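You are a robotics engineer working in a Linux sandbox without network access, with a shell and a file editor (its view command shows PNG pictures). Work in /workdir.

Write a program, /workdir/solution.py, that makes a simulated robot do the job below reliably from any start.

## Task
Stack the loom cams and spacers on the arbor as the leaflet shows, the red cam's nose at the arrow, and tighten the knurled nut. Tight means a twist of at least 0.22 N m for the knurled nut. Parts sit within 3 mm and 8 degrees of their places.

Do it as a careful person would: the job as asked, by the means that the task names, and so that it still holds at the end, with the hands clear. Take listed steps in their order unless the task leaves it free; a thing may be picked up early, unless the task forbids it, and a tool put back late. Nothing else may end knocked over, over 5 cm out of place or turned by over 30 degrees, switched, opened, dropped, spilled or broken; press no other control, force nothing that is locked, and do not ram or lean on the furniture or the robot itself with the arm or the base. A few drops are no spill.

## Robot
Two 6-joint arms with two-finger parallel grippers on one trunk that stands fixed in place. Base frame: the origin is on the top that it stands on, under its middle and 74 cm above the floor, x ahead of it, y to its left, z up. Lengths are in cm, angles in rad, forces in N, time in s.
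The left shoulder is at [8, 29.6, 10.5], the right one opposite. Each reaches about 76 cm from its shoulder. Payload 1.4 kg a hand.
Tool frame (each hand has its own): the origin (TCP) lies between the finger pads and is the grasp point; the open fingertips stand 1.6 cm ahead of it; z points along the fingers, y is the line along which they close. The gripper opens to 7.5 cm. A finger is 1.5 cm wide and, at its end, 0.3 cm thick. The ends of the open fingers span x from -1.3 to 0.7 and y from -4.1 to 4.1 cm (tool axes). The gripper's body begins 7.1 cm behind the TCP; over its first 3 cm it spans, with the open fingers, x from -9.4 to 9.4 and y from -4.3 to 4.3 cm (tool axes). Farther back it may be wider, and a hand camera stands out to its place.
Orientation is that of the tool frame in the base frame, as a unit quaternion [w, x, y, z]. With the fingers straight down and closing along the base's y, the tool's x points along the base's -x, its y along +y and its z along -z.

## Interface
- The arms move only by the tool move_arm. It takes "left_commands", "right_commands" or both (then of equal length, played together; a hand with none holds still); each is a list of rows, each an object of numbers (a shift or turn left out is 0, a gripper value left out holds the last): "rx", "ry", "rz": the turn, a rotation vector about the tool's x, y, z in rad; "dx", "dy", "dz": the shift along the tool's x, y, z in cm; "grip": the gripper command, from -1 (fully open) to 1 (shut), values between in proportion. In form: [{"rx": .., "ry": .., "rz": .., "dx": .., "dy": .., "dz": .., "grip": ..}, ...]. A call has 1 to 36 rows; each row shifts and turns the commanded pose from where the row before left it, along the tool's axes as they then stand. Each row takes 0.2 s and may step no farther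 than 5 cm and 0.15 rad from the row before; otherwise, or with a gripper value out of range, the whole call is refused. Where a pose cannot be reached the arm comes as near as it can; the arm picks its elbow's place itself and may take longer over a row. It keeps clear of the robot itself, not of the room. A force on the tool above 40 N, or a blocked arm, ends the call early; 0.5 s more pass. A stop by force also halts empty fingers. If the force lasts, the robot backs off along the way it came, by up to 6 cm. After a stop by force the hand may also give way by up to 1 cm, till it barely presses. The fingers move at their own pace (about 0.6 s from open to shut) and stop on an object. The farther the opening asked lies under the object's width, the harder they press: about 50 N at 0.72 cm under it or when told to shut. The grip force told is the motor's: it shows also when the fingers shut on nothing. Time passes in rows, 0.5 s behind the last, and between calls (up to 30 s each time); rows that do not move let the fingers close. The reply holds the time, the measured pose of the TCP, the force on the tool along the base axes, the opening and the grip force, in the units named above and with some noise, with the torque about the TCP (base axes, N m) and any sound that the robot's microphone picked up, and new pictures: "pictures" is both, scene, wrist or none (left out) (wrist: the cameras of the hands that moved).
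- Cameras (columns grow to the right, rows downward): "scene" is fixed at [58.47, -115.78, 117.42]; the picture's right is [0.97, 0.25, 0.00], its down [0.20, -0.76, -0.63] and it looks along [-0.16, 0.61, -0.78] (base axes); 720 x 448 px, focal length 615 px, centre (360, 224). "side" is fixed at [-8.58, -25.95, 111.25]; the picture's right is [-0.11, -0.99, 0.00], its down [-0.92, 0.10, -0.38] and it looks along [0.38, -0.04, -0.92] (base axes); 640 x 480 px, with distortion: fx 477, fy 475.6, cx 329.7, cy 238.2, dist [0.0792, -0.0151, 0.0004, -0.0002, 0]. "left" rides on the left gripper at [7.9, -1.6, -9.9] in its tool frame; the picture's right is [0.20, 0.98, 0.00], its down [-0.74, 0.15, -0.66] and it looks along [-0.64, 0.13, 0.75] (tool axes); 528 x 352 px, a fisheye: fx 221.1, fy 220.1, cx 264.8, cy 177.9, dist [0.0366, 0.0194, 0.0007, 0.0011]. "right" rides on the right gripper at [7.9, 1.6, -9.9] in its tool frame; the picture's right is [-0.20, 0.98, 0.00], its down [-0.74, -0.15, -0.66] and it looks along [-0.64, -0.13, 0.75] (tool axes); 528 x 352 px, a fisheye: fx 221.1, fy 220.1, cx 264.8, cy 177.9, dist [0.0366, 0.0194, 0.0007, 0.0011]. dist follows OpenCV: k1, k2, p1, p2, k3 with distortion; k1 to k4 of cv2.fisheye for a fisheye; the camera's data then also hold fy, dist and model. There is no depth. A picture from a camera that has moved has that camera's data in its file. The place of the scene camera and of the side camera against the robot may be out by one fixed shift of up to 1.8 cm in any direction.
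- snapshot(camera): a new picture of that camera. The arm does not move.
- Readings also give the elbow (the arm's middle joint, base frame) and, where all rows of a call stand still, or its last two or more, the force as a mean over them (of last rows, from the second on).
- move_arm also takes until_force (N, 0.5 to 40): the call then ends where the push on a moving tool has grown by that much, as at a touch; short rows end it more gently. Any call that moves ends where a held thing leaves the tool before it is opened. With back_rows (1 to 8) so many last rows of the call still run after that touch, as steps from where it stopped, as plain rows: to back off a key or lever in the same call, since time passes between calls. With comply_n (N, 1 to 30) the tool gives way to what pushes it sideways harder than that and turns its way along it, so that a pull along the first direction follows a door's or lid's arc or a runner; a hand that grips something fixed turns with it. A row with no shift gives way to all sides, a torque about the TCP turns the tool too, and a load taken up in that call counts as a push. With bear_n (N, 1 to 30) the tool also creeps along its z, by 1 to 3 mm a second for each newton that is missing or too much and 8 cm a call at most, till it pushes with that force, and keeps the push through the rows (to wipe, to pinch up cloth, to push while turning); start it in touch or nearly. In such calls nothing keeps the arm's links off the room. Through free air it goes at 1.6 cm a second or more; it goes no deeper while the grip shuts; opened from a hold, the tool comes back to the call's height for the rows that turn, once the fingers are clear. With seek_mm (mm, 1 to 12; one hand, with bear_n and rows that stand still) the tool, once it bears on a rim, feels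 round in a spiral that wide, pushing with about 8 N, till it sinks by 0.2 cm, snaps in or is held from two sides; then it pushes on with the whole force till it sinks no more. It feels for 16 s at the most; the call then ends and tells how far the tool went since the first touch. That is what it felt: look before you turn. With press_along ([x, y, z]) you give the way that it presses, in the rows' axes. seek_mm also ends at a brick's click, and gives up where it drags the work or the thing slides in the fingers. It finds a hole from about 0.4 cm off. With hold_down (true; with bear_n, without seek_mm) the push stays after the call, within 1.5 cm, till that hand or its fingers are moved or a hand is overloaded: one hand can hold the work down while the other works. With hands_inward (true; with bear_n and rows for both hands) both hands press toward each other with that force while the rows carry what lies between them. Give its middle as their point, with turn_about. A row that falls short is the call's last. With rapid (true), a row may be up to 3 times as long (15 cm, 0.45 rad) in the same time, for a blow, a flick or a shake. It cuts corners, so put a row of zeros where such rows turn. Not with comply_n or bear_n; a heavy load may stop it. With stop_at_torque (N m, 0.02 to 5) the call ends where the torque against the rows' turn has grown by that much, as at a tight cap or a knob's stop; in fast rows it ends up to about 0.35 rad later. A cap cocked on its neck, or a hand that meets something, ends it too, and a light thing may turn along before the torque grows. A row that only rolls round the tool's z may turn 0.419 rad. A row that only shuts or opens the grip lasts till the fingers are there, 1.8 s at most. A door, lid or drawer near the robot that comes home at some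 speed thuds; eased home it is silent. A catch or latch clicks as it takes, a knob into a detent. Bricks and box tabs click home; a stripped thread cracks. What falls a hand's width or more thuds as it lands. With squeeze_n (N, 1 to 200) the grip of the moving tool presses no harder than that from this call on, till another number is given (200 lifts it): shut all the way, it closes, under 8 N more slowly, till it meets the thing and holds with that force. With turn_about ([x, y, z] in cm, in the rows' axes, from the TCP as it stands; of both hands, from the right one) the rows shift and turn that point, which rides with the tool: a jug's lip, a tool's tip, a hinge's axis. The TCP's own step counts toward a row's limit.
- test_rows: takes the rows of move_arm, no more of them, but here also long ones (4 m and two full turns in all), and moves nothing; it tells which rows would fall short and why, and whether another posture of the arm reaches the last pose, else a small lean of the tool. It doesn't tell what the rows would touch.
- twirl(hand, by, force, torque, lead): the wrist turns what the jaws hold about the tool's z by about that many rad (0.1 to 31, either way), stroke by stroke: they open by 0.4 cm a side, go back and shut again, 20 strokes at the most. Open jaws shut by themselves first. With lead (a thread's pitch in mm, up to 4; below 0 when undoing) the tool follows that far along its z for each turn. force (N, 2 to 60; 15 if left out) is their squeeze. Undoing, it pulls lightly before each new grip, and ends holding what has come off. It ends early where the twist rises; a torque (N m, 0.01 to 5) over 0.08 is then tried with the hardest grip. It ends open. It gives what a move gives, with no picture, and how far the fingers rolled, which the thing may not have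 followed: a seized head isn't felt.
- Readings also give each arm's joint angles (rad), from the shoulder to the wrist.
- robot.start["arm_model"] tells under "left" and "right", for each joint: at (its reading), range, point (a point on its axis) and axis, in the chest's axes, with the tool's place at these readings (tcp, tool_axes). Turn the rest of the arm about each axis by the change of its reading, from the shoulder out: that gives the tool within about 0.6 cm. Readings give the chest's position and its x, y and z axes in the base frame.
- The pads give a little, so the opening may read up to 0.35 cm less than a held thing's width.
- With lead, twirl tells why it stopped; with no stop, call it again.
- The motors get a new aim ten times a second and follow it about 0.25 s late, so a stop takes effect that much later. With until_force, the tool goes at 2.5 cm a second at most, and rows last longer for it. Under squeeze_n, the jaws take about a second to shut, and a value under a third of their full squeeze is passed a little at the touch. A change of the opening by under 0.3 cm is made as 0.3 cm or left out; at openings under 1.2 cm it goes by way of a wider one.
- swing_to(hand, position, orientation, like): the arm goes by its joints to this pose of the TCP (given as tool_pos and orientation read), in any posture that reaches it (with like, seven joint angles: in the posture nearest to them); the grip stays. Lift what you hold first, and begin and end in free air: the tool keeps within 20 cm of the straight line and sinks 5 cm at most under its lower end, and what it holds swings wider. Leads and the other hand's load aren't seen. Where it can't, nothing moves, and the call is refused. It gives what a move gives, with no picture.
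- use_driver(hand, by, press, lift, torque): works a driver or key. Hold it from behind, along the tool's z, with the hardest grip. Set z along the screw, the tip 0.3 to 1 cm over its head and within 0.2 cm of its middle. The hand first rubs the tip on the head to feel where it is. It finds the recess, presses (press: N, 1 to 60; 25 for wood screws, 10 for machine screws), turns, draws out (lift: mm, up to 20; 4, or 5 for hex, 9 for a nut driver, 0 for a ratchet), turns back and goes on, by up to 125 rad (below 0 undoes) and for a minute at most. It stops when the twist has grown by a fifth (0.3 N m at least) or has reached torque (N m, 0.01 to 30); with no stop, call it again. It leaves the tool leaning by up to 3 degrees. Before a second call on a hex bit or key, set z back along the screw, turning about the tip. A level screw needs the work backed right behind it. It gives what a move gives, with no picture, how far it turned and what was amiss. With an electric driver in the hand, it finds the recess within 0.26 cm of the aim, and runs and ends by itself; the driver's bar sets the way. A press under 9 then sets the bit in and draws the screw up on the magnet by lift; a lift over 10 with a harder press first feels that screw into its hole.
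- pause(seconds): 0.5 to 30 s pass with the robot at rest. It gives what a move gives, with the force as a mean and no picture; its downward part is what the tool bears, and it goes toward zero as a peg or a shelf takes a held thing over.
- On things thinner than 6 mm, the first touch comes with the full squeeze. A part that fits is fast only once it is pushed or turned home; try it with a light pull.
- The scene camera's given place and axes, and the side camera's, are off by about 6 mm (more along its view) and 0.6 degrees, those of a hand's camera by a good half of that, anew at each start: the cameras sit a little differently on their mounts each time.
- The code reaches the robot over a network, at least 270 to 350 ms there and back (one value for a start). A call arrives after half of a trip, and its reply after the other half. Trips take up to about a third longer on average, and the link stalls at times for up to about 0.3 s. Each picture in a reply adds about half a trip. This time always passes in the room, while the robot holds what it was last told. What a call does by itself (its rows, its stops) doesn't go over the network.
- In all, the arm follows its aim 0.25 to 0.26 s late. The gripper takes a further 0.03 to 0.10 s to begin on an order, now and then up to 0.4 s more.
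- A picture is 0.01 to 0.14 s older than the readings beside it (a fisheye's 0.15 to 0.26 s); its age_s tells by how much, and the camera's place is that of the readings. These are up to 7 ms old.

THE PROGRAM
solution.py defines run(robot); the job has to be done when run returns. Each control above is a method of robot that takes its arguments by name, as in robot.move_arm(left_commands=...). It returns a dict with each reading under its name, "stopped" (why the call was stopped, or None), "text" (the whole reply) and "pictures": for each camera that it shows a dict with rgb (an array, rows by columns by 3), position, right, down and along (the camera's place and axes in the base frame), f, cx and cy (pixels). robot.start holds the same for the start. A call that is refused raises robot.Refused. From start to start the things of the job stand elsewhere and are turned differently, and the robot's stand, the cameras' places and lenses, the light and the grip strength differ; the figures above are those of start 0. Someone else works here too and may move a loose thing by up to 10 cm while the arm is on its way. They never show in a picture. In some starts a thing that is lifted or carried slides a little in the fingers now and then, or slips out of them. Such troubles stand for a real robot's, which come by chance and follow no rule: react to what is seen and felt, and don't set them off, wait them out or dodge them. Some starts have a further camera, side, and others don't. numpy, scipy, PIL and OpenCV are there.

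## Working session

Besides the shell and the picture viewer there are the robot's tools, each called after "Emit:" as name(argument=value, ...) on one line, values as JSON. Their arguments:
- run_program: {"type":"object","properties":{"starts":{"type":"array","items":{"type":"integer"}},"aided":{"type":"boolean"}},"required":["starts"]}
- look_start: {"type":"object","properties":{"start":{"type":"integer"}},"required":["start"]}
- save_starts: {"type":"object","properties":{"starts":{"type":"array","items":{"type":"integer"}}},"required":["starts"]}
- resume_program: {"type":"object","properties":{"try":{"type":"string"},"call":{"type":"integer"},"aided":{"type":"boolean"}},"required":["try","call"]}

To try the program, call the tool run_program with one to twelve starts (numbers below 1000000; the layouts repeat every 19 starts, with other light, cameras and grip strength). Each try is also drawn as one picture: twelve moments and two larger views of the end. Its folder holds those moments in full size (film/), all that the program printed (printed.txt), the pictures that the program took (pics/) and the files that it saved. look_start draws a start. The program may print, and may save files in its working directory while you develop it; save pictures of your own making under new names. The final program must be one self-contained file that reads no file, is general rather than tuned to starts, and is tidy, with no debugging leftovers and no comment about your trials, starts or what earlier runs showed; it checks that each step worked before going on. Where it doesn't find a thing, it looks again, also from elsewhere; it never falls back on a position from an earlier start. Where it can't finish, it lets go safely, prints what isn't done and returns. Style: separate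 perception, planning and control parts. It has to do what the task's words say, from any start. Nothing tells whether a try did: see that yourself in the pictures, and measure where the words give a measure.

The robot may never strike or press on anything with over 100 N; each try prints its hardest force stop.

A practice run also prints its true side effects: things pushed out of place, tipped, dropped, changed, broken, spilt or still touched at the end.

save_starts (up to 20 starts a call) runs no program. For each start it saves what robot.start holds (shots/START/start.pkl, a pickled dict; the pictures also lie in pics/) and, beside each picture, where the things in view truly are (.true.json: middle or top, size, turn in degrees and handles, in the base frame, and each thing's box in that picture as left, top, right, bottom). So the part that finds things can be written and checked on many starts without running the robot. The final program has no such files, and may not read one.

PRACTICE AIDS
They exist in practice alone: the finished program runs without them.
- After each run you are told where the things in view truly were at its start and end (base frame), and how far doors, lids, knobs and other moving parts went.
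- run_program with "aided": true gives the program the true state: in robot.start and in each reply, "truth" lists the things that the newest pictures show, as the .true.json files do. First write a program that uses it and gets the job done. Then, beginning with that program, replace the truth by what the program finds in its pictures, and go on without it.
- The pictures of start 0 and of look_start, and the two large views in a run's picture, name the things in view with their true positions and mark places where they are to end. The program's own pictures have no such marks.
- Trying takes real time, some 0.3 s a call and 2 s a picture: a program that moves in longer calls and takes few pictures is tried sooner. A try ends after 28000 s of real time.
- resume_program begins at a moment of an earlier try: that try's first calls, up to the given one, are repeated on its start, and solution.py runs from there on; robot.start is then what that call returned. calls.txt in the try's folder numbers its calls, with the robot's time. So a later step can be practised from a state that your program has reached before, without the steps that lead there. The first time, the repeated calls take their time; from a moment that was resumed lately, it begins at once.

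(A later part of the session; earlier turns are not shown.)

```bash
cd /workdir && cat dev/src/c_kin.py dev/src/d_plan.py dev/src/e_ctl.py dev/src/f_job.py
```

```text
# ======================================================================================================================
# PLANNING
# ======================================================================================================================

class Kinematics:
    """Closed-form model of one arm.

    Its six angles are: the arm's bearing, the upper arm's lean, the bend of the elbow, the bend of the wrist, the
    wrist's side lean and the tool's roll.  They differ from the joint readings only by sign and offset.
    """
    JOINTS = [0, 1, 3, 4, 5, 6]

    def __init__(self, start, hand):
        model, chest = start["arm_model"][hand], np.array(start["chest position"])
        points, axes = np.array(model["point"])[self.JOINTS] + chest, np.array(model["axis"])[self.JOINTS]
        tool = make_pose(Rotation.from_matrix(np.array(model["tool_axes"]).T).as_matrix(), model["tcp"] + chest)
        wrist = points[5] + axes[5] * ((points[4] - points[5]) @ axes[5])
        self.side = 1 if hand == "left" else -1
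        self.base = np.r_[points[0, :2], points[1, 2]]
        self.shoulder_offset = length(points[1] - self.base)
        self.links = length(np.diff([points[1], points[2], points[3], wrist], axis=0))
        self.wrist_in_tool = transform(inverse(tool), wrist)
        reference = self.angles(tool)
        self.signs = np.sign((self.jacobian(reference)[3:].T * axes).sum(1))
        self.offsets = reference - self.signs * np.array(model["at"])[self.JOINTS]
        self.limits = np.sort(self.offsets + self.signs * np.array(model["range"])[self.JOINTS].T, axis=0)

    def from_readings(self, readings):
        return self.offsets + self.signs * np.array(readings)[self.JOINTS]

    def skeleton(self, angles):
        """Shoulder, elbow, wrist bend and wrist centre, and the tool's pose."""
        angles = np.asarray(angles, float)
        out, leans = bearing(angles[..., :1]), np.cumsum(angles[..., 1:4], -1)[..., None]
        links = self.links[:, None] * (np.sin(leans) * out + np.cos(leans) * (0, 0, 1))
        points = self.base + np.cumsum(np.concatenate([self.shoulder_offset * out, links], -2), -2)
        rotation = turn(2, angles[..., 0]) @ turn(1, leans[..., 2, 0]) @ turn(0, angles[..., 4]) @ turn(2, angles[..., 5])
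        return points, make_pose(rotation, points[..., 3, :] - rotation @ self.wrist_in_tool)

    def tool(self, angles):
        return self.skeleton(angles)[1]

    def angles(self, tool):
        """The elbow-up angles for tool poses; NaN where the arm is too short."""
        wrist = tool[..., :3, :3] @ self.wrist_in_tool + tool[..., :3, 3] - self.base
        azimuth = np.arctan2(wrist[..., 1], wrist[..., 0])
        local = turn(2, -azimuth) @ tool[..., :3, :3]
        lean = np.arctan2(local[..., 0, 2], local[..., 2, 2]) % (2 * np.pi)
        upper, fore, hand = self.links
        out = length(wrist[..., :2]) - self.shoulder_offset - hand * np.sin(lean)
        up = wrist[..., 2] - hand * np.cos(lean)
        with np.errstate(invalid="ignore"):
            elbow = np.arccos((out ** 2 + up ** 2 - upper ** 2 - fore ** 2) / (2 * upper * fore))
        shoulder = np.arctan2(out, up) - np.arctan2(fore * np.sin(elbow), upper + fore * np.cos(elbow))
        return np.stack([azimuth, shoulder, elbow, lean - shoulder - elbow, -np.arcsin(local[..., 1, 2]),
                         np.arctan2(local[..., 1, 0], local[..., 1, 1])], -1)

    def jacobian(self, angles):
        """The tool's twist (rows) for a change of each angle (columns)."""
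        angles = np.asarray(angles, float)[..., None, :]
        return np.swapaxes(twist_between(self.tool(angles), self.tool(angles + 1e-4 * np.eye(6))), -1, -2) / 1e-4

    def leeway(self, angles):
        """How far the nearest joint is from its end; negative out of reach."""
        room = np.minimum(angles - self.limits[0], self.limits[1] - angles)
        room[..., 2] = np.minimum(room[..., 2], (angles[..., 2] - 0.12) / 2)
        return np.nan_to_num(room, nan=-1.0).min(-1)



class ArmModel:
    """One arm as it really stands, for given readings of its angles: its calibration and the room that it takes."""
    FINGER = np.array([(0.35, 1.3, 0.3), (-0.3, 1.2, 0.3), (0.3, 0.3, 0.45), (-0.9, 0.2, 0.45), (0.2, -1.4, 0.7),
                       (-0.8, -1.4, 0.7), (-1.8, -1.5, 0.7), (0.1, -3.6, 1.1), (-1.5, -3.6, 1.1), (-3.0, -3.7, 1.1),
                       (-0.3, -6.2, 1.6), (-3, -6.4, 1.6), (-5.6, -7.2, 1.6), (-8, -7.2, 1.6)])
    PALM = np.array([(x, y, -8.6, 1.6) for x in (-7.9, -4.6, -1.3) for y in (-3, 0, 3)]
                    + [(-4.5, 0, -12, 3.2), (-4.5, 0, -16, 3.6)])
    CAMERA = np.array([(8.5, -1.7, -10.6, 1.8), (5.5, -1.3, -11.7, 0.9), (3, -0.9, -12.5, 0.9), (0.5, -0.5, -13.3, 0.9)])

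    def __init__(self, start, hand):
        self.hand, self.nominal = hand, Kinematics(start, hand)
        self.mount = inverse(read_pose(start, hand)) @ View.told_pose(start["pictures"][hand])
        self.bias, self.skew = np.zeros(6), np.eye(4)
        self.foot = Solid(prism(arc(5.4, centre=self.nominal.base[:2], pieces=16), 7))

    def tool(self, angles):
        return self.nominal.tool(angles + self.bias) @ self.skew

    def angles(self, tool):
        return self.nominal.angles(tool @ inverse(self.skew)) - self.bias

    def hand_spheres(self, opening):
        x, z, radius = self.FINGER.T
        fingers = [np.c_[x, side * (opening / 2 + 0.9 * radius), z, radius] for side in (1, -1)]
        return np.vstack(fingers + [self.PALM, self.CAMERA * (1, self.nominal.side, 1, 1)])

    def joints(self, angles):
        """Shoulder, elbow, wrist bend, wrist centre, and the motor that stands out from the wrist."""
        points = self.nominal.skeleton(angles + self.bias)[0]
        outward = np.cross(points[..., 3, :] - points[..., 2, :], bearing(angles[..., 0] + np.pi / 2))
        return np.concatenate([points, points[..., 3:, :] + 0.62 * outward[..., None, :]], -2)

    def solids(self, angles, opening):
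        """The arm as an obstacle for the other one, and as the cameras see it."""
        shoulder, elbow, bend, wrist, motor = self.joints(angles)
        finger = np.array([(-0.6, 0, 1.3), (0.7, 0, 1.6), (0.7, 0.3, 1.6), (-0.6, 0.3, 1.3), (-5.6, 0, -6), (1.3, 0, -6),
                           (1.3, 2, -5.6), (-5.6, 2, -6)]) + (0, opening / 2, 0)
        hand = [finger, finger * (1, -1, 1), prism(rectangle(-9.6, 0.6, -5.5, 5.5, -10.2), 3.9),
                rod((-4.4, 0, -11), (-4.4, 0, -17), 3.4), rod((-1, 0, -13.6), (8.2, -1.7 * self.nominal.side, -10.6), 1.6)]
        links = [rod(shoulder, elbow, 4.3), rod(elbow, bend, 5.5), rod(bend, motor, 4.2)]
        return [self.foot] + [Solid(corners) for corners in links + [transform(self.tool(angles), part) for part in hand]]

    def clearance(self, angles, spheres, obstacles):
        """For rows of angles: how near (up to 5 cm) the arm and the spheres on its tool come to obstacles or to it."""
        joints = self.joints(angles)
        shoulder, elbow = joints[:, :1], joints[:, 1:2]
        on_tool = transform(self.tool(angles), spheres[:, :3])
        along = np.clip(((on_tool - shoulder) * (elbow - shoulder)).sum(-1) / self.nominal.links[0] ** 2, 0, 1)
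        own = np.minimum(length(on_tool - shoulder - along[..., None] * (elbow - shoulder)) - 4.5, self.foot.distance(on_tool))
        nearest = np.minimum((own - spheres[:, 3]).min(1), 5)
        on_arm = [joints[:, i] + share * (joints[:, i + 1] - joints[:, i]) for i in (0, 1) for share in (0.4, 0.6, 0.8, 1)]
        centres = np.concatenate([on_tool, np.stack(on_arm + [joints[:, 4]], 1)], 1)
        radii = np.r_[spheres[:, 3], [4.5] * 8, 3.8]
        low, high = (centres - radii[:, None]).min(1) - 5, (centres + radii[:, None]).max(1) + 5
        for solid in obstacles:
            near = ((low < solid.high) & (high > solid.low)).all(1)
            nearest[near] = np.minimum(nearest[near], (solid.distance(centres[near]) - radii).min(1))
        return nearest


def part_solid(kind, pose):
    return Solid(transform(pose, prism(rim(kind)[::2], kind.height)))


@dataclass
class World:
    """What is known of the bench."""
    plate: np.ndarray = None
    leaflet: np.ndarray = None
    parts: list = field(default_factory=list)
    stack: list = field(default_factory=list)

    TABLE = Solid(prism(rectangle(-150, 150, -150, 150, -50), 50))
    MAST = [Solid(prism(arc(5.3, centre=(0.5, 0), pieces=16), 4.6)), Solid(prism(arc(3.9, centre=(0.3, 0), pieces=12), 10)),
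            Solid(rod((0.5, 0, 10), (-15.5, 0, 55), 2.6)), Solid(rod((-15.5, 0, 55), (-15.5, 0, 90), 2.6))]

    def fixtures(self):
        """The mast, and the plate, wall and leaflet once they are found."""
        if self.plate is None:
            return list(self.MAST)
        (x, y), (width, depth) = PLATE_HALF, LEAFLET_HALF
        solids = [transform(self.plate, prism(rectangle(-x, x, -y, y), PLATE_TOP + 0.2)),
                  transform(self.plate, prism(rectangle(-150, 150, 44, 60), 40))]
        ridge = rectangle(-width, width, LEAFLET_HEIGHT * np.tan(LEAFLET_LEAN) - depth, depth, LEAFLET_HEIGHT)
        wedge = np.vstack([rectangle(-width, width, -depth, depth), ridge])
        places = [self.leaflet] if self.leaflet is not None else [self.plate @ flat_pose(x, 26) for x in (-16, 16)]
        return self.MAST + [Solid(corners) for corners in solids + [np.vstack([transform(place, wedge) for place in places])]]

    def next_benches(self):
        """The room over the benches to either side, where other people's work stands."""
        sides = () if self.plate is None else ((-150, -70), (70, 150))
        return [Solid(transform(self.plate, prism(rectangle(*side, -34, 48), 27))) for side in sides]

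    def loose(self, without=None):
        return [part_solid(part.kind, part.pose) for part in self.parts if part is not without and part.certainty > 0.35]

    def arbor(self):
        """The arbor with what is stacked on it."""
        if self.plate is None:
            return []
        pieces = (prism(arc(2.8, PLATE_TOP, pieces=12), 0.6), prism(arc(1.7, 2, pieces=12), HUB_TOP - 2),
                  prism(rectangle(-0.7, 0.7, -0.7, 0.7, HUB_TOP), SHANK_TOP - HUB_TOP),
                  prism(arc(0.5, SHANK_TOP, pieces=8), STUD_TOP - SHANK_TOP))
        return ([Solid(transform(self.plate, corners)) for corners in pieces]
                + [part_solid(kind, self.place(step)) for step, kind in enumerate(self.stack)])

    def place(self, step, z=None):
        """The pose of a step's part on the arbor: seated, or with its underside at the given height."""
        seat = HUB_TOP + sum(kind.height for kind, _ in STEPS[:step])
        return self.plate @ flat_pose(0, 0, STEPS[step][1], seat if z is None else z)

    def resting_height(self, point):
        """The height of what a part would lie on there; NaN off the bench, under the leaflet and at the arbor."""
        x, y, _ = transform(inverse(self.plate), point)
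        under_leaflet = self.leaflet is not None and (abs(transform(inverse(self.leaflet), point)[:2]) < LEAFLET_HALF).all()
        if abs(x) > 62 or not -33 < y < 45 or under_leaflet or np.hypot(x, y) < 3.5:
            return np.nan
        return PLATE_TOP if abs(x) < PLATE_HALF[0] and abs(y) < PLATE_HALF[1] else 0.0


LEEWAY = 0.045  # what a joint keeps in hand for its play
JOINT_SWEEP = np.array([40, 35, 30, 22, 18, 12])  # about how far the hand moves for a rad of each joint


def hand_down(yaw, pitch):
    """Fingers down with the camera behind the bearing yaw, then pitched: above zero the camera rises."""
    return turn(2, yaw) @ np.diag([-1.0, 1, -1]) @ turn(1, pitch)


def backed(tool, distance):
    return tool @ flat_pose(0, 0, 0, -distance)


def part_spheres(kind, in_tool):
    """Spheres round a held part, in the tool's frame."""
    radius = kind.height / 2 + 0.1
    centres = rim(kind, kind.height / 2, radius - 0.1)[::4]
    return np.c_[transform(in_tool, centres), np.full(len(centres), radius)]


def plan_path(model, start, goal, spheres, obstacles, rng, margin=2.0):
    """Corners of a path in joint space that keeps the margin, save near ends that are closer than that themselves."""
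    end_rooms = model.clearance(np.array([start, goal]), spheres, obstacles)

    def clear(angles):
        needed = [room - 0.15 + 0.15 * length((angles - end) * JOINT_SWEEP) for room, end in zip(end_rooms, (start, goal))]
        return model.clearance(angles, spheres, obstacles) > np.minimum(np.minimum(*needed), margin)

    def joined(a, b):
        return clear(np.linspace(a, b, 2 + int(length((b - a) * JOINT_SWEEP) / 1.0))).all()

    if joined(start, goal):
        return np.array([start, goal])
    exits = model.angles(np.array([shifted(model.tool(end), step) for end in (start, goal)
                                   for step in rng.normal(0, 3, (25, 3)) + (0, 0, 4)]))
    for scatter in (0.25, 0.45, 0.8):
        share = rng.uniform(-0.1, 1.1, (600, 1)).clip(0, 1)
        nodes = start + share * (goal - start) + scatter * rng.normal(0, (0.7, 1, 1, 1, 0.3, 1), (600, 6))
        nodes = np.vstack([exits, nodes])
        nodes = nodes[model.nominal.leeway(nodes) > LEEWAY]
        nodes = np.vstack([start, goal, nodes[clear(nodes)][:130]])
        costs, tested = length((nodes[:, None] - nodes) * JOINT_SWEEP) + 6, set()
        for _ in range(500):
            before, route = dijkstra(costs, indices=1, return_predecessors=True)[1], [0]
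            if before[0] < 0:
                break
            while route[-1] != 1:
                route.append(before[route[-1]])
            for a, b in zip(route, route[1:]):
                if (a, b) not in tested and not joined(nodes[a], nodes[b]):
                    costs[a, b] = costs[b, a] = np.inf
                    break
                tested.add((a, b))
            else:
                return nodes[route]
    raise Trouble(f"there is no free way for the {model.hand} arm")


def plan_look(model, now, target, distance, spheres, obstacles, rng):
    """A cost and angles at which a hand's camera has a free, steep view of the target; None if there are none."""
    count = 1500
    rotations = hand_down(rng.uniform(-np.pi, np.pi, count), rng.uniform(-50, 25, count) * DEG)
    aside, stretch = rng.uniform(12, 26, count) * DEG, rng.uniform(1, 1.5, count)
    sight = np.c_[-np.sin(aside), np.full(count, 0.1 * model.nominal.side), np.cos(aside)]
    in_tool = model.mount[:3, 3] + sight * (distance * stretch)[:, None]
    tools = make_pose(rotations, target - np.einsum("nij,nj->ni", rotations, in_tool))
    angles, eyes = model.angles(tools), (tools @ model.mount)[:, :3, 3]
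    slant = np.arccos((eyes - target)[:, 2] / length(eyes - target))
    costs = 4 * slant ** 2 + 2 * (stretch - 1) + length((angles - now) * JOINT_SWEEP) / 60
    usable = np.flatnonzero(model.nominal.leeway(angles) > 2 * LEEWAY)
    usable = usable[model.clearance(angles[usable], spheres, obstacles) > 2.5]
    spots = target + arc(2.0, pieces=6)
    for i in usable[np.argsort(costs[usable])]:
        if not any(solid.hides(eyes[i], spots, 0).any() for solid in obstacles if solid.distance(spots).min() > 0):
            return costs[i], angles[i]
    return None


def plan_rest(model, now, spheres, obstacles, plate):
    """Angles at which an arm stands drawn in, well above the table and turned away from the plate."""
    azimuths = np.arange(-100, 101, 10) * DEG
    angles = model.angles(make_pose(hand_down(azimuths, -25 * DEG), model.nominal.base * (1, 1, 0) + 25 * bearing(azimuths) + (0, 0, 22)))
    costs = abs(azimuths - now[0]) - np.minimum(gap(model.tool(angles), plate), 45) / 3
    return angles[(costs - 5 * model.clearance(angles, spheres, obstacles)).argmin()]


# ======================================================================================================================
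# CONTROL
# ======================================================================================================================

class Arm:
    """Drives one soft arm.

    Friction holds each joint anywhere within some play about its command.  The rows take up that play whenever a
    joint turns back, and what error is left is read and made good by further calls.
    """

    def __init__(self, robot, hand):
        self.robot, self.hand, self.model = robot, hand, ArmModel(robot.start, hand)
        self.play = np.array([0.006, 0.017, 0.013, 0.010, 0.012, 0.012])
        self.slack = np.zeros(6)  # where in its play each joint's command stands, from -1 to 1
        self.load = None  # the held Part, with its pose in the tool's frame
        self.read(robot.start)
        self.aim = self.angles

    def read(self, reply):
        self.angles = self.model.nominal.from_readings(reply[f"{self.hand}_joint angles"])
        self.opening, self.squeeze = reply[f"{self.hand}_gripper_width"], reply[f"{self.hand}_gripper_force"]
        return reply

    @property
    def tool(self):
        return self.model.tool(self.angles)

    def spheres(self):
        held = [part_spheres(self.load.kind, self.load.pose)] if self.load else []
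        return np.vstack([self.model.hand_spheres(self.opening)] + held)

    def solids(self):
        held = [part_solid(self.load.kind, self.tool @ self.load.pose)] if self.load else []
        return self.model.solids(self.angles, self.opening) + held

    def send(self, rows, **options):
        return self.read(self.robot.move_arm(**{f"{self.hand}_commands": rows}, **options))

    def rows(self, path):
        """The rows that lead from the aim through a path of angles, and the slack at their end."""
        slacks = [self.slack]
        for step in np.diff(np.vstack([self.aim, path]), axis=0):
            slacks.append(np.clip(slacks[-1] + step / 0.001, -1, 1))
        poses = self.model.nominal.tool(np.vstack([self.aim, path]) + self.play * slacks)
        steps = twist_between(np.eye(4), inverse(poses[:-1]) @ poses[1:])
        return [dict(zip(("dx", "dy", "dz", "rx", "ry", "rz"), map(float, step))) for step in steps], slacks[-1]

    def follow(self, path):
        """Plays a path of angles, one a row, and waits for the arm to come to rest."""
        path = np.vstack([path, path[-1]])
        for piece in np.array_split(path, -(-len(path) // 36)):
            rows, slack = self.rows(piece)
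            reply = self.send(rows)
            if reply["stopped"] or "out of reach" in reply["text"]:
                self.aim, self.slack = self.angles, np.zeros(6)
                raise Trouble(f"the {self.hand} arm stopped short: {reply['stopped'] or 'out of reach'}")
            self.aim, self.slack = piece[-1], slack

    def swing(self, corners, pace=2.6):
        """The path from the aim by way of corners in joint space, easing into and out of each leg."""
        legs = []
        for a, b in zip([self.aim, *corners], corners):
            count = 1 + int(max(length((b - a) * JOINT_SWEEP) / pace, abs(b - a).sum() / 0.09) + 1.5 * min(1, abs(b - a).max() / 0.1))
            ramp = np.minimum(np.minimum(np.arange(count), np.arange(count)[::-1]) + 1, 2.5).cumsum()
            legs.append(a + np.outer(ramp / ramp[-1], b - a))
        return np.vstack(legs)

    def line(self, tool, pace=0.6):
        """The path from the aim straight to a pose of the tool."""
        start = self.model.tool(self.aim)
        twist = twist_between(start, tool)
        count = 1 + int(max(length(twist[:3]) / pace, length(twist[3:]) / 0.06))
        return self.within_reach(self.model.angles(displaced(start, np.outer(np.arange(1, count + 1) / count, twist))))

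    def within_reach(self, angles):
        if np.isnan(angles).any() or self.model.nominal.leeway(angles).min() < -0.03:
            raise Trouble(f"the {self.hand} arm cannot reach where it should")
        low, high = self.model.nominal.limits
        return np.clip(angles, low + 0.03, high - 0.03)

    def reach(self, tool, tolerance=0.15, calls=4, pace=0.6):
        """Goes straight to a pose in free air, and corrects till the readings agree with it."""
        goal = self.within_reach(self.model.angles(tool))
        for _ in range(calls):
            miss = twist_between(self.tool, self.model.tool(goal))
            if length(miss[:3]) < tolerance and length(miss[3:]) < tolerance / 6:
                return
            self.aim, before, slack = self.angles, self.angles, self.slack
            self.follow(self.line(self.model.tool(goal), pace))
            self.learn_play(goal - before, self.angles - before, self.slack - slack)

    def learn_play(self, asked, made, slack_change):
        moved, turned_back = made * np.sign(asked) > 0.001, (abs(slack_change) > 1.5) & (abs(asked) < 0.08)
        self.play = np.clip(self.play + 0.15 * turned_back * np.sign(asked) * (asked - made), 0.002, 0.03)
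        self.slack = self.slack * np.where(~moved & (abs(asked) > 0.002), 0.75, 1)

    def set_opening(self, opening):
        self.send([{"grip": float(np.clip(1 - 2 * opening / FULL_OPENING, -1, 1))}, {"dx": 0.0}])


class Cell:
    """The two arms, the cameras and what they have shown of the bench."""

    def __init__(self, robot):
        self.robot, self.world, self.rng = robot, World(), np.random.default_rng(0)
        self.arms = [Arm(robot, hand) for hand in HANDS]
        self.fixed_cameras = [name for name in robot.start["pictures"] if name not in HANDS]

    def other(self, arm):
        return self.arms[arm is self.arms[0]]

    def obstacles(self, arm, without=None):
        world = self.world
        return [world.TABLE] + world.fixtures() + world.next_benches() + world.arbor() + world.loose(without) + self.other(arm).solids()

    def view(self, camera, picture=None):
        picture = picture or self.robot.snapshot(camera=camera)["pictures"][camera]
        occluders = self.world.MAST + self.world.arbor()[2:] + [solid for arm in self.arms for solid in arm.solids()]
        if camera not in HANDS:
            return View(picture, View.told_pose(picture), occluders, (25, 0))
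        arm = self.arms[HANDS.index(camera)]
        return View(picture, arm.tool @ arm.model.mount, occluders, arm.tool[:3, 3])

    def travel(self, arm, goal):
        corners = plan_path(arm.model, arm.angles, goal, arm.spheres(), self.obstacles(arm), self.rng)
        arm.aim = arm.angles
        arm.follow(arm.swing(corners[1:]))
```

```bash
cd /workdir && cat dev/build.py dev/rec.py dev/e1.py dev/show.py dev/common.py dev/t_cal.py dev/t_cal2.py
```

```text
import glob,sys
def source(): return ''.join(open(f).read() for f in sorted(glob.glob('/workdir/dev/src/*.py')))
if __name__=='__main__':
    s=source(); open('/workdir/dev/sol.py','w').write(s)
    if len(sys.argv)>1:
        extra=''.join('\n\n'+open(f).read() for f in sys.argv[1:] if f!='final')
        open('/workdir/solution.py','w').write(s+extra)
import pickle, time, traceback
np.set_printoptions(precision=2, suppress=True, linewidth=200)
class Recorder:
    def __init__(s, robot):
        s.robot=robot; s.start=robot.start; s.Refused=robot.Refused; s.log=[('start',{},robot.start)]; s.notes=[]
    def __getattr__(s, name):
        def call(**k):
            r=getattr(s.robot,name)(**k); s.log.append((name,k,r)); return r
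        return call
    def note(s,*a): s.notes.append((len(s.log)-1,*a))
    def save(s): pickle.dump((s.log,s.notes),open('log.pkl','wb'))
def run(robot):
    R=Recorder(robot)
    try: survey(R)
    except Exception: print(traceback.format_exc()[-900:])
    R.save()
def survey(R):
    C=Cell(R); W=C.world
    V={c:C.view(c,p) for c,p in R.start['pictures'].items()}
    for a in C.arms:
        v=V[a.hand]; v.occluders=[]; f=fit_outline(v,FINGER_OUTLINE,a.tool,(.3,.3,.3,.006,.006,.006),12); a.model.mount=inverse(f.pose)@v.pose; R.note('mount',a.hand,a.model.mount,f.support)
    F=[find_plate(V[c]) for c in C.fixed_cameras]; f=max([f for f in F if f],key=lambda f:f.support*f.in_sight**.5); W.plate=flat_pose(*f.pose[:2,3],yaw_of(f.pose))
    W.leaflet=max([find_leaflet(V[c],W.plate@flat_pose(0,31),(22,10,16*DEG)) for c in C.fixed_cameras],key=lambda x:x[1])[0]
    for a in C.arms: C.travel(a,plan_rest(a.model,a.angles,a.spheres(),C.obstacles(a),W.plate))
    for c in C.fixed_cameras: R.note('fixed',c,C.view(c).pose)
    parts=[np.array(t['centre']) for t in R.start['truth'] if 'leaflet' not in t['name']] if 'truth' in R.start else []
    nut=[np.array(t['centre']) for t in R.start['truth'] if t['name'] in('knurled nut','thrust collar')]
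    errs=[]
    for a in C.arms:
        d=length(W.plate[:2,3]-a.model.nominal.base[:2]); n=7 if d<38 else 3
        T=[(W.plate[:3,3]+(0,0,3.5)+np.r_[C.rng.normal(0,4,2),0],24) for i in range(n)]+[(p+(0,0,1),17) for p in parts if length(p[:2]-a.model.nominal.base[:2])<length(p[:2]-C.other(a).model.nominal.base[:2])][:3]+[(p+(0,0,1),17) for p in nut if length(p[:2]-a.model.nominal.base[:2])<length(p[:2]-C.other(a).model.nominal.base[:2])]
        for i,(t,dist) in enumerate(T):
            now=a.angles.copy(); now[5]=C.rng.uniform(-2.5,2.5); now[5]*=1 if i<n else 0
            L=plan_look(a.model,now,t,dist,a.spheres(),C.obstacles(a),C.rng)
            if L is None: print('no look',a.hand,t); continue
            try:
                C.travel(a,L[1]); e0=twist_between(a.tool,a.model.tool(L[1])); k=len(R.log)
                if i%3==0:
                    a.reach(a.model.tool(L[1])); 
                    g=shifted(a.tool,C.rng.normal(0,.3,3)); k=len(R.log); a.reach(g,.07,6); errs.append((len(R.log)-k,round(length(twist_between(a.tool,g)[:3]),2)))
            except Trouble as e: print(e)
            C.view(a.hand); R.note('view',a.hand,a.angles,a.slack,t,e0)
        C.travel(a,plan_rest(a.model,a.angles,a.spheres(),C.obstacles(a),W.plate)); print(a.play*1000)
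    print([(n,float(e)) for n,e in errs],'t',R.log[-1][2]['t']); R.note('plate',W.plate,W.leaflet)
import sys; sys.path.insert(0,'/workdir/dev')
from sol import *
from common import tile
def overlay(v,items,centre=None,half=90,scale=3,text=''):
    im=cv2.resize(v.lens['rgb'][:,:,::-1],None,fx=scale,fy=scale,interpolation=cv2.INTER_CUBIC)
    for O,pose in items:
        P=transform(pose,O.seen_from(transform(inverse(pose),v.eye))) if isinstance(O,Outline) else transform(pose,O); s=v.sees(P)
        for u,ok in zip(v.project(P),s):
            x,y=np.round((u+.5)*scale-.5).astype(int)
            if 0<=x<im.shape[1]-1 and 0<=y<im.shape[0]-1: im[y:y+2,x:x+2]=(255,0,255) if ok or not isinstance(O,Outline) else (255,255,0)
    if centre is not None: im=cv2.getRectSubPix(im,(2*half*scale,)*2,tuple(map(float,v.project(np.array(centre,float))*scale)))
    cv2.putText(im,text,(3,14),0,.5,(0,0,255)); return im
import pickle, cv2, numpy as np, json, glob
def load(s):
    return pickle.load(open(f'/workdir/shots/{s}/start.pkl','rb'))
def truth(s):
    th={}
    for f in glob.glob(f'/workdir/shots/{s}/pics/*.true.json'):
        for t in json.load(open(f))['things']:
            th[(t['name'],tuple(t['centre']))]=t
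    return list(th.values())
def proj(p,X):
    X=np.asarray(X,float); sh=X.shape[:-1]
    R=np.array([p['right'],p['down'],p['along']],float)
    c=(X.reshape(-1,3)-np.array(p['position']))@R.T
    x=c[:,0]/c[:,2]; y=c[:,1]/c[:,2]
    m=p.get('model')
    if m=='fisheye':
        r=np.hypot(c[:,0],c[:,1]); t=np.arctan2(r,c[:,2]); k=p['dist']
        td=t*(1+k[0]*t**2+k[1]*t**4+k[2]*t**6+k[3]*t**8)
        x=c[:,0]/r*td; y=c[:,1]/r*td
    elif m=='radial':
        k1,k2,p1,p2,k3=p['dist']; r2=x*x+y*y; g=1+k1*r2+k2*r2*r2+k3*r2**3
        x,y=x*g+2*p1*x*y+p2*(r2+2*x*x), y*g+p1*(r2+2*y*y)+2*p2*x*y
    return np.stack([p['f']*x+p['cx'],p.get('fy',p['f'])*y+p['cy']],-1).reshape(sh+(2,))
def tile(ims,n):
    ims=list(ims)
    while len(ims)%n: ims.append(ims[0]*0)
    return np.vstack([np.hstack(ims[i:i+n]) for i in range(0,len(ims),n)])
import sys,pickle,glob; sys.path.insert(0,'/workdir/dev')
from sol import *
np.set_printoptions(precision=2,suppress=True,linewidth=200)
OUT={}
for f in sorted(glob.glob('/workdir/runs/00[78]_*/log.pkl')):
    log,N=pickle.load(open(f,'rb')); st=log[0][2]; M={h:ArmModel(st,h) for h in HANDS}; W=World(*N[-1][2:]); O=[]; Q={h:M[h].nominal.from_readings(st[h+'_joint angles']) for h in HANDS}
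    for n in N:
        if n[1]=='mount': M[n[2]].mount=n[3]
        if n[1]!='view': continue
        i,_,h,_,slack,t,e0=n; r=log[i-1][2]
        for k in HANDS: Q[k]=M[k].nominal.from_readings(r[k+'_joint angles'])
        tool=read_pose(r,h); v=View(log[i][2]['pictures'][h],tool@M[h].mount,W.MAST+W.arbor()[2:]+[x for k in HANDS for x in M[k].solids(Q[k],7.5)],tool[:3,3])
        fit=find_plate(v); 
        if fit and fit.support>.45: fit=fit_outline(v,PLATE_OUTLINE,fit.pose,(1.5,1.5,1,.08,.08,.1),4)
        parts=find_parts(v,tool[:3,3],22,W.resting_height)
        O.append(dict(h=h,q=Q[h].copy(),tool=tool,slack=slack,fit=fit,parts=parts,eye=v.eye,cam=v.pose,i=i,e0=e0))
    OUT[f.split('/')[3]]=(O,M,W,st['truth'])
pickle.dump(OUT,open('/tmp/cal.pkl','wb'))
import sys,pickle; sys.path.insert(0,'/workdir/dev')
from sol import *
from scipy.optimize import least_squares
np.set_printoptions(precision=2,suppress=True,linewidth=220)
OUT=pickle.load(open('/tmp/cal.pkl','rb'))
NM={SPACER:'cam spacer',COLLAR:'thrust collar',NUT:'knurled nut'}
def data(k):
    O,M,W,T=OUT[k]; P=flat_pose(*W.plate[:2,3],np.round(yaw_of(W.plate)/DEG/45)*45*DEG); A=[];B=[]
    for o in O:
        f=o['fit']
        if f and f.support>.6 and f.in_sight>.6 and length(o['eye']-P[:3,3])<42: A.append((o['h'],o['q'],inverse(o['tool'])@f.pose,o['slack']))
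        for p in o['parts']:
            if p.certainty>.45 and length(p.pose[:3,3]-o['eye'])<28:
                c=[np.array(t['centre'])*(1,1,0)-1.2*p.kind.is_cam*bearing(t['yaw']*DEG) for t in T if t['name']==NM.get(p.kind,'loom cam')]; c=min(c,key=lambda c:length(c-p.pose[:3,3]))
                if length(c-p.pose[:3,3])<3.5: B.append((o['h'],o['q'],transform(inverse(o['tool']),transform(p.pose,(0,0,p.kind.height))),c+(0,0,p.kind.height),inverse(o['tool'])@o['cam'],o['slack']))
    return M,P,A,B
def solve(k,SP,useB=True,sel=None):
    M,P,A,B=data(k); n=len(SP)
    def tool(x,h,q,sl):
        y=x[2+n*HANDS.index(h):][:n]*SP; return M[h].nominal.tool(q+y[:6]+y[12:18]*sl+y[18:24]*(q-(0,0,1.5,1.5,0,0)))@displaced(np.eye(4),y[6:12])
    def parts(x):
        Pp=shifted(P,(*x[:2],0)); ra=np.array([twist_between(Pp,tool(x,h,q,sl)@o) for h,q,o,sl in A]); rb=[]
        for h,q,p,c,cam,sl in B:
            T=tool(x,h,q,sl); e=(T@cam)[:3,3]; d=transform(T,p)-e; rb.append((e+d*(c[2]-e[2])/d[2]-c)[:2])
        return ra,np.array(rb)
    def res(x):
        ra,rb=parts(x); ra=ra if sel is None else ra[sel(A)]
        return np.r_[(ra/(.15,.15,.15,.007,.007,.005)).ravel(),rb.ravel()/.2*useB,x[:2]/2,x[2:]]
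    r=least_squares(res,np.zeros(2+2*n),loss='soft_l1',f_scale=2,max_nfev=12); return r.x[2:].reshape(2,n)*SP,*parts(r.x),A,B
if __name__=='__main__':
  Z=[1e-6]*6
  for name,SP in dict(joints=[.04]*6+[.1]*3+[.006]*3+Z+Z,both=[.04]*6+[.4]*3+[.03]*3+Z+Z,slack=[.04]*6+[.4]*3+[.03]*3+[.006]*6+Z,gain=[.04]*6+[.4]*3+[.03]*3+[.006]*6+[.015]*6).items():
    R=[solve(k,np.array(SP)) for k in OUT]; ra=np.vstack([r[1] for r in R]); rb=np.vstack([r[2] for r in R]); ra[:,3:]/=DEG
    print(name,'rms',np.sqrt((ra**2).mean(0)),np.sqrt((rb**2).mean(0)),len(ra),len(rb))
    Y=np.vstack([r[0] for r in R])/np.r_[[DEG]*6,1,1,1,[DEG]*3,[DEG]*6,[.01]*6]; print('  mean',Y.mean(0)); print('  std ',Y.std(0))
    if name=='both': print(Y[::2,:12])
```

View /workdir/start0/pics/000_scene.png

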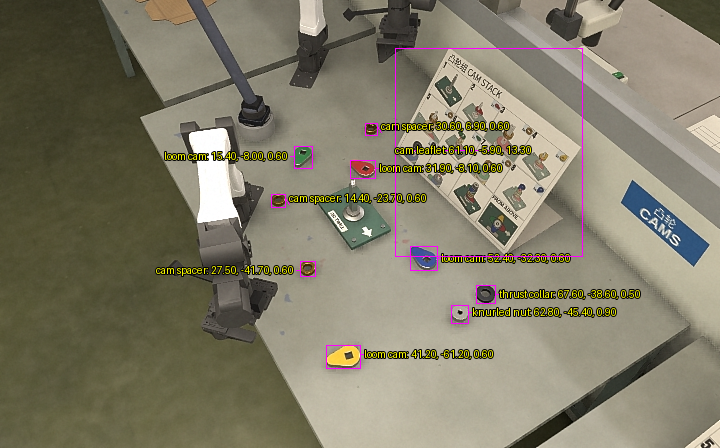

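```bash
cd /workdir && ls runs runs/008_start3 runs/008_start3/pics | head -80; ls dev v | head -150
```

```text
runs:
002_start5
003_start5
004_start5
005_start5
006_start5
007_start1
008_start0
008_start12
008_start13
008_start15
008_start17
008_start18
008_start3
008_start4
008_start6
008_start8
009_start4

runs/008_start3:
calls.txt
film
film.png
log.pkl
pics
printed.txt
solution.py

runs/008_start3/pics:
000_left.json
000_left.png
000_right.json
000_right.png
000_scene.json
000_scene.png
000_side.json
000_side.png
004_scene.json
004_scene.png
005_side.json
005_side.png
012_left.json
012_left.png
015_left.json
015_left.png
017_left.json
017_left.png
022_left.json
022_left.png
025_left.json
025_left.png
027_left.json
027_left.png
040_left.json
040_left.png
044_left.json
044_left.png
048_left.json
048_left.png
063_left.json
063_left.png
067_left.json
067_left.png
072_right.json
072_right.png
074_right.json
074_right.png
085_right.json
085_right.png
087_right.json
087_right.png
090_right.json
090_right.png
dev:
build.py
cal1.py
cal2.pkl
cal2.py
cal3.pkl
cal3.py
cal4.pkl
cal4.py
common.py
e1.py
e2.py
fing.py
fing2.py
fing3.py
hm.py
obst.py
rec.py
sc.py
show.py
sol.py
src
t_cal.py
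t_cal2.py
t_det.py
t_kin.py
t_plate.py
t_play.py
vis0.py
x1.py
x2.py
x3.py
x4.py
xlib.py

v:
a.png
b.png
leaf.png
leafs.png
sc0.png
sc1.png
sc2.png
sc3.png
sc4.png
sd0.png
sd1.png
sd2.png
sd3.png
```

```bash
cd /workdir && python -c "
import cv2,numpy as np,glob
fs=['runs/008_start3/pics/012_left.png','runs/008_start3/pics/017_left.png','runs/008_start3/pics/025_left.png','runs/008_start3/pics/072_right.png']
ims=[cv2.resize(cv2.imread(f),None,fx=1.5,fy=1.5,interpolation=cv2.INTER_CUBIC) for f in fs]
cv2.imwrite('v/a.png',np.vstack([np.hstack(ims[:2]),np.hstack(ims[2:])]))
"; cat runs/008_start3/calls.txt | head -30; cat dev/xlib.py | head -60; ls runs/00[2-6]_start5/pics | head -120
```

```text
1 9.2 s move_arm
2 12.5 s move_arm
3 12.9 s snapshot
4 13.4 s snapshot
5 20.6 s move_arm
6 27.2 s move_arm
7 28.5 s move_arm
8 30.0 s move_arm
9 30.3 s snapshot
10 34.2 s move_arm
11 34.6 s snapshot
12 38.2 s move_arm
13 38.6 s snapshot
14 42.5 s move_arm
15 43.8 s move_arm
16 45.0 s move_arm
17 45.4 s snapshot
18 49.2 s move_arm
19 49.6 s snapshot
20 52.1 s move_arm
21 52.4 s snapshot
22 55.9 s move_arm
23 57.1 s move_arm
24 58.5 s move_arm
25 59.7 s move_arm
26 61.0 s move_arm
27 62.3 s move_arm
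28 63.5 s move_arm
29 64.8 s move_arm
30 66.1 s move_arm
import numpy as np, cv2, pickle, time
from scipy.spatial.transform import Rotation as Rot
np.set_printoptions(precision=2, suppress=True, linewidth=200)
def T_of(r,h):
    q=r[h+'_orientation']; T=np.eye(4); T[:3,:3]=Rot.from_quat([q[1],q[2],q[3],q[0]]).as_matrix(); T[:3,3]=r[h+'_tool_pos']; return T
def down(x,y,z,yaw=0,pitch=0):
    T=np.eye(4); T[:3,:3]=Rot.from_euler('z',yaw,degrees=True).as_matrix()@np.diag([-1.,1,-1])@Rot.from_euler('y',pitch,degrees=True).as_matrix(); T[:3,3]=x,y,z; return T
class X:
    def __init__(s,robot):
        s.robot=robot; s.last=robot.start; s.cmd={h:T_of(robot.start,h) for h in('left','right')}; s.log=[('start',None,robot.start,dict(s.cmd))]
    def call(s,name,tag='',**k):
        r=getattr(s.robot,name)(**k)
        if 'left_tool_pos' in r: s.last=r
        s.log.append((name+':'+tag,k,r,dict(s.cmd))); return r
    def rows(s,h,T,step=2.0,rstep=.12):
        A=s.cmd[h]; d=T[:3,3]-A[:3,3]; w=Rot.from_matrix(A[:3,:3].T@T[:3,:3]).as_rotvec()
        n=max(1,int(np.ceil(max(np.linalg.norm(d)/step,np.linalg.norm(w)/rstep)))); out=[]
        for i in range(n):
            R=A[:3,:3]@Rot.from_rotvec(w*i/n).as_matrix(); e=R.T@d/n
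            out.append(dict(dx=e[0],dy=e[1],dz=e[2],rx=w[0]/n,ry=w[1]/n,rz=w[2]/n))
        return [{k:float(v) for k,v in r.items()} for r in out]
    def go(s,h,T,step=2.0,rest=0,tag='',grip=None,**k):
        rows=s.rows(h,T,step)+[dict(dx=0.)]*rest
        if grip is not None: rows[0]['grip']=grip
        s.cmd[h]=T.copy()
        for i in range(0,len(rows),36):
            r=s.call('move_arm',tag,**{h+'_commands':rows[i:i+36]},**k)
        s.show(h,tag); return r
    def show(s,h,tag=''):
        r=s.last; M=T_of(r,h); T=s.cmd[h]
        print(len(s.log)-1,tag,h,'t',r['t'],'pos',M[:3,3],'err',M[:3,3]-T[:3,3],'rot',np.degrees(Rot.from_matrix(M[:3,:3]@T[:3,:3].T).as_rotvec()),'F',r[h+'_force'],r[h+'_ft_torque'],'w',r[h+'_gripper_width'],r[h+'_gripper_force'],'q',r[h+'_joint angles'],r['stopped'] or '')
    def snap(s,c,tag=''): return s.call('snapshot',tag,camera=c)
    def save(s): pickle.dump(s.log,open('log.pkl','wb'))
def rotm(w):
    return cv2.Rodrigues(np.asarray(w,float))[0]
def rotv(R):
    return Rot.from_matrix(R).as_rotvec()
class Kin:
    J=[0,1,3,4,5,6]
    def __init__(s,start,h):
        m=start['arm_model'][h]; c=np.array(start['chest position'])
        s.q0=np.array(m['at'])[s.J]; s.lim=np.array(m['range'])[s.J]; s.p=np.array(m['point'])[s.J]+c
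        s.a=np.array(m['axis'])[s.J]; s.a/=np.linalg.norm(s.a,axis=1)[:,None]
        s.T0=np.eye(4); s.T0[:3,:3]=Rot.from_matrix(np.array(m['tool_axes']).T).as_matrix(); s.T0[:3,3]=np.array(m['tcp'])+c
    def fk(s,q,jac=False):
        R=np.eye(3); t=np.zeros(3); A=[];P=[]
        for i in range(6):
            a=R@s.a[i]; p=R@s.p[i]+t; A.append(a);P.append(p)
            Q=rotm(a*(q[i]-s.q0[i])); R=Q@R; t=Q@(t-p)+p
        T=np.eye(4); T[:3,:3]=R@s.T0[:3,:3]; T[:3,3]=R@s.T0[:3,3]+t
        if not jac: return T
        A=np.array(A); return T,np.vstack([np.cross(A,T[:3,3]-np.array(P)).T,A.T])
    def ik(s,T,q=None):
        if q is None:
            w=T[:3,3]-4.5*T[:3,0]-17*T[:3,2]-s.p[0]; az=np.arctan2(w[1],w[0]); yaw=np.arctan2(-T[1,0],-T[0,0])
            q=np.array([az*s.a[0,2],.3,1.5,1.3,1.57,-((yaw-az+np.pi)%(2*np.pi)-np.pi)*-np.sign(s.a[5,2])])
        q=np.array(q,float)
        for it in range(40):
            M,J=s.fk(q,True); e=np.r_[T[:3,3]-M[:3,3],rotv(T[:3,:3]@M[:3,:3].T)]
            if np.abs(e).max()<1e-6: return q
runs/002_start5/pics:
000_left.json
000_left.png
000_right.json
000_right.png
000_scene.json
000_scene.png
000_side.json
000_side.png

runs/003_start5/pics:
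000_left.json
000_left.png
000_right.json
000_right.png
000_scene.json
000_scene.png
000_side.json
000_side.png
002_left.json
002_left.png
007_left.json
007_left.png
007_scene.json
007_scene.png
008_left.json
008_left.png
008_scene.json
008_scene.png
009_left.json
009_left.png
009_scene.json
009_scene.png
010_left.json
010_left.png
010_scene.json
010_scene.png
011_left.json
011_left.png
011_scene.json
011_scene.png
012_left.json
012_left.png
012_scene.json
012_scene.png
013_left.json
013_left.png
013_scene.json
013_scene.png
014_left.json
014_left.png
015_left.json
015_left.png
017_left.json
017_left.png
018_left.json
018_left.png
020_left.json
020_left.png
021_right.json
021_right.png
023_right.json
023_right.png
024_right.json
024_right.png
026_right.json
026_right.png

runs/004_start5/pics:
000_left.json
000_left.png
000_right.json
000_right.png
000_scene.json
000_scene.png
000_side.json
000_side.png
001_left.json
001_left.png
002_left.json
002_left.png
004_left.json
004_left.png
005_left.json
005_left.png
007_left.json
007_left.png
008_left.json
008_left.png
010_left.json
010_left.png
011_left.json
011_left.png
012_left.json
012_left.png
014_left.json
014_left.png
015_left.json
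015_left.png
016_left.json
016_left.png
018_left.json
018_left.png
020_left.json
020_left.png
021_left.json
021_left.png
023_left.json
023_left.png
024_left.json
024_left.png
026_left.json
026_left.png
027_left.json
027_left.png
029_left.json
029_left.png
030_right.json
030_right.png
032_right.json
```

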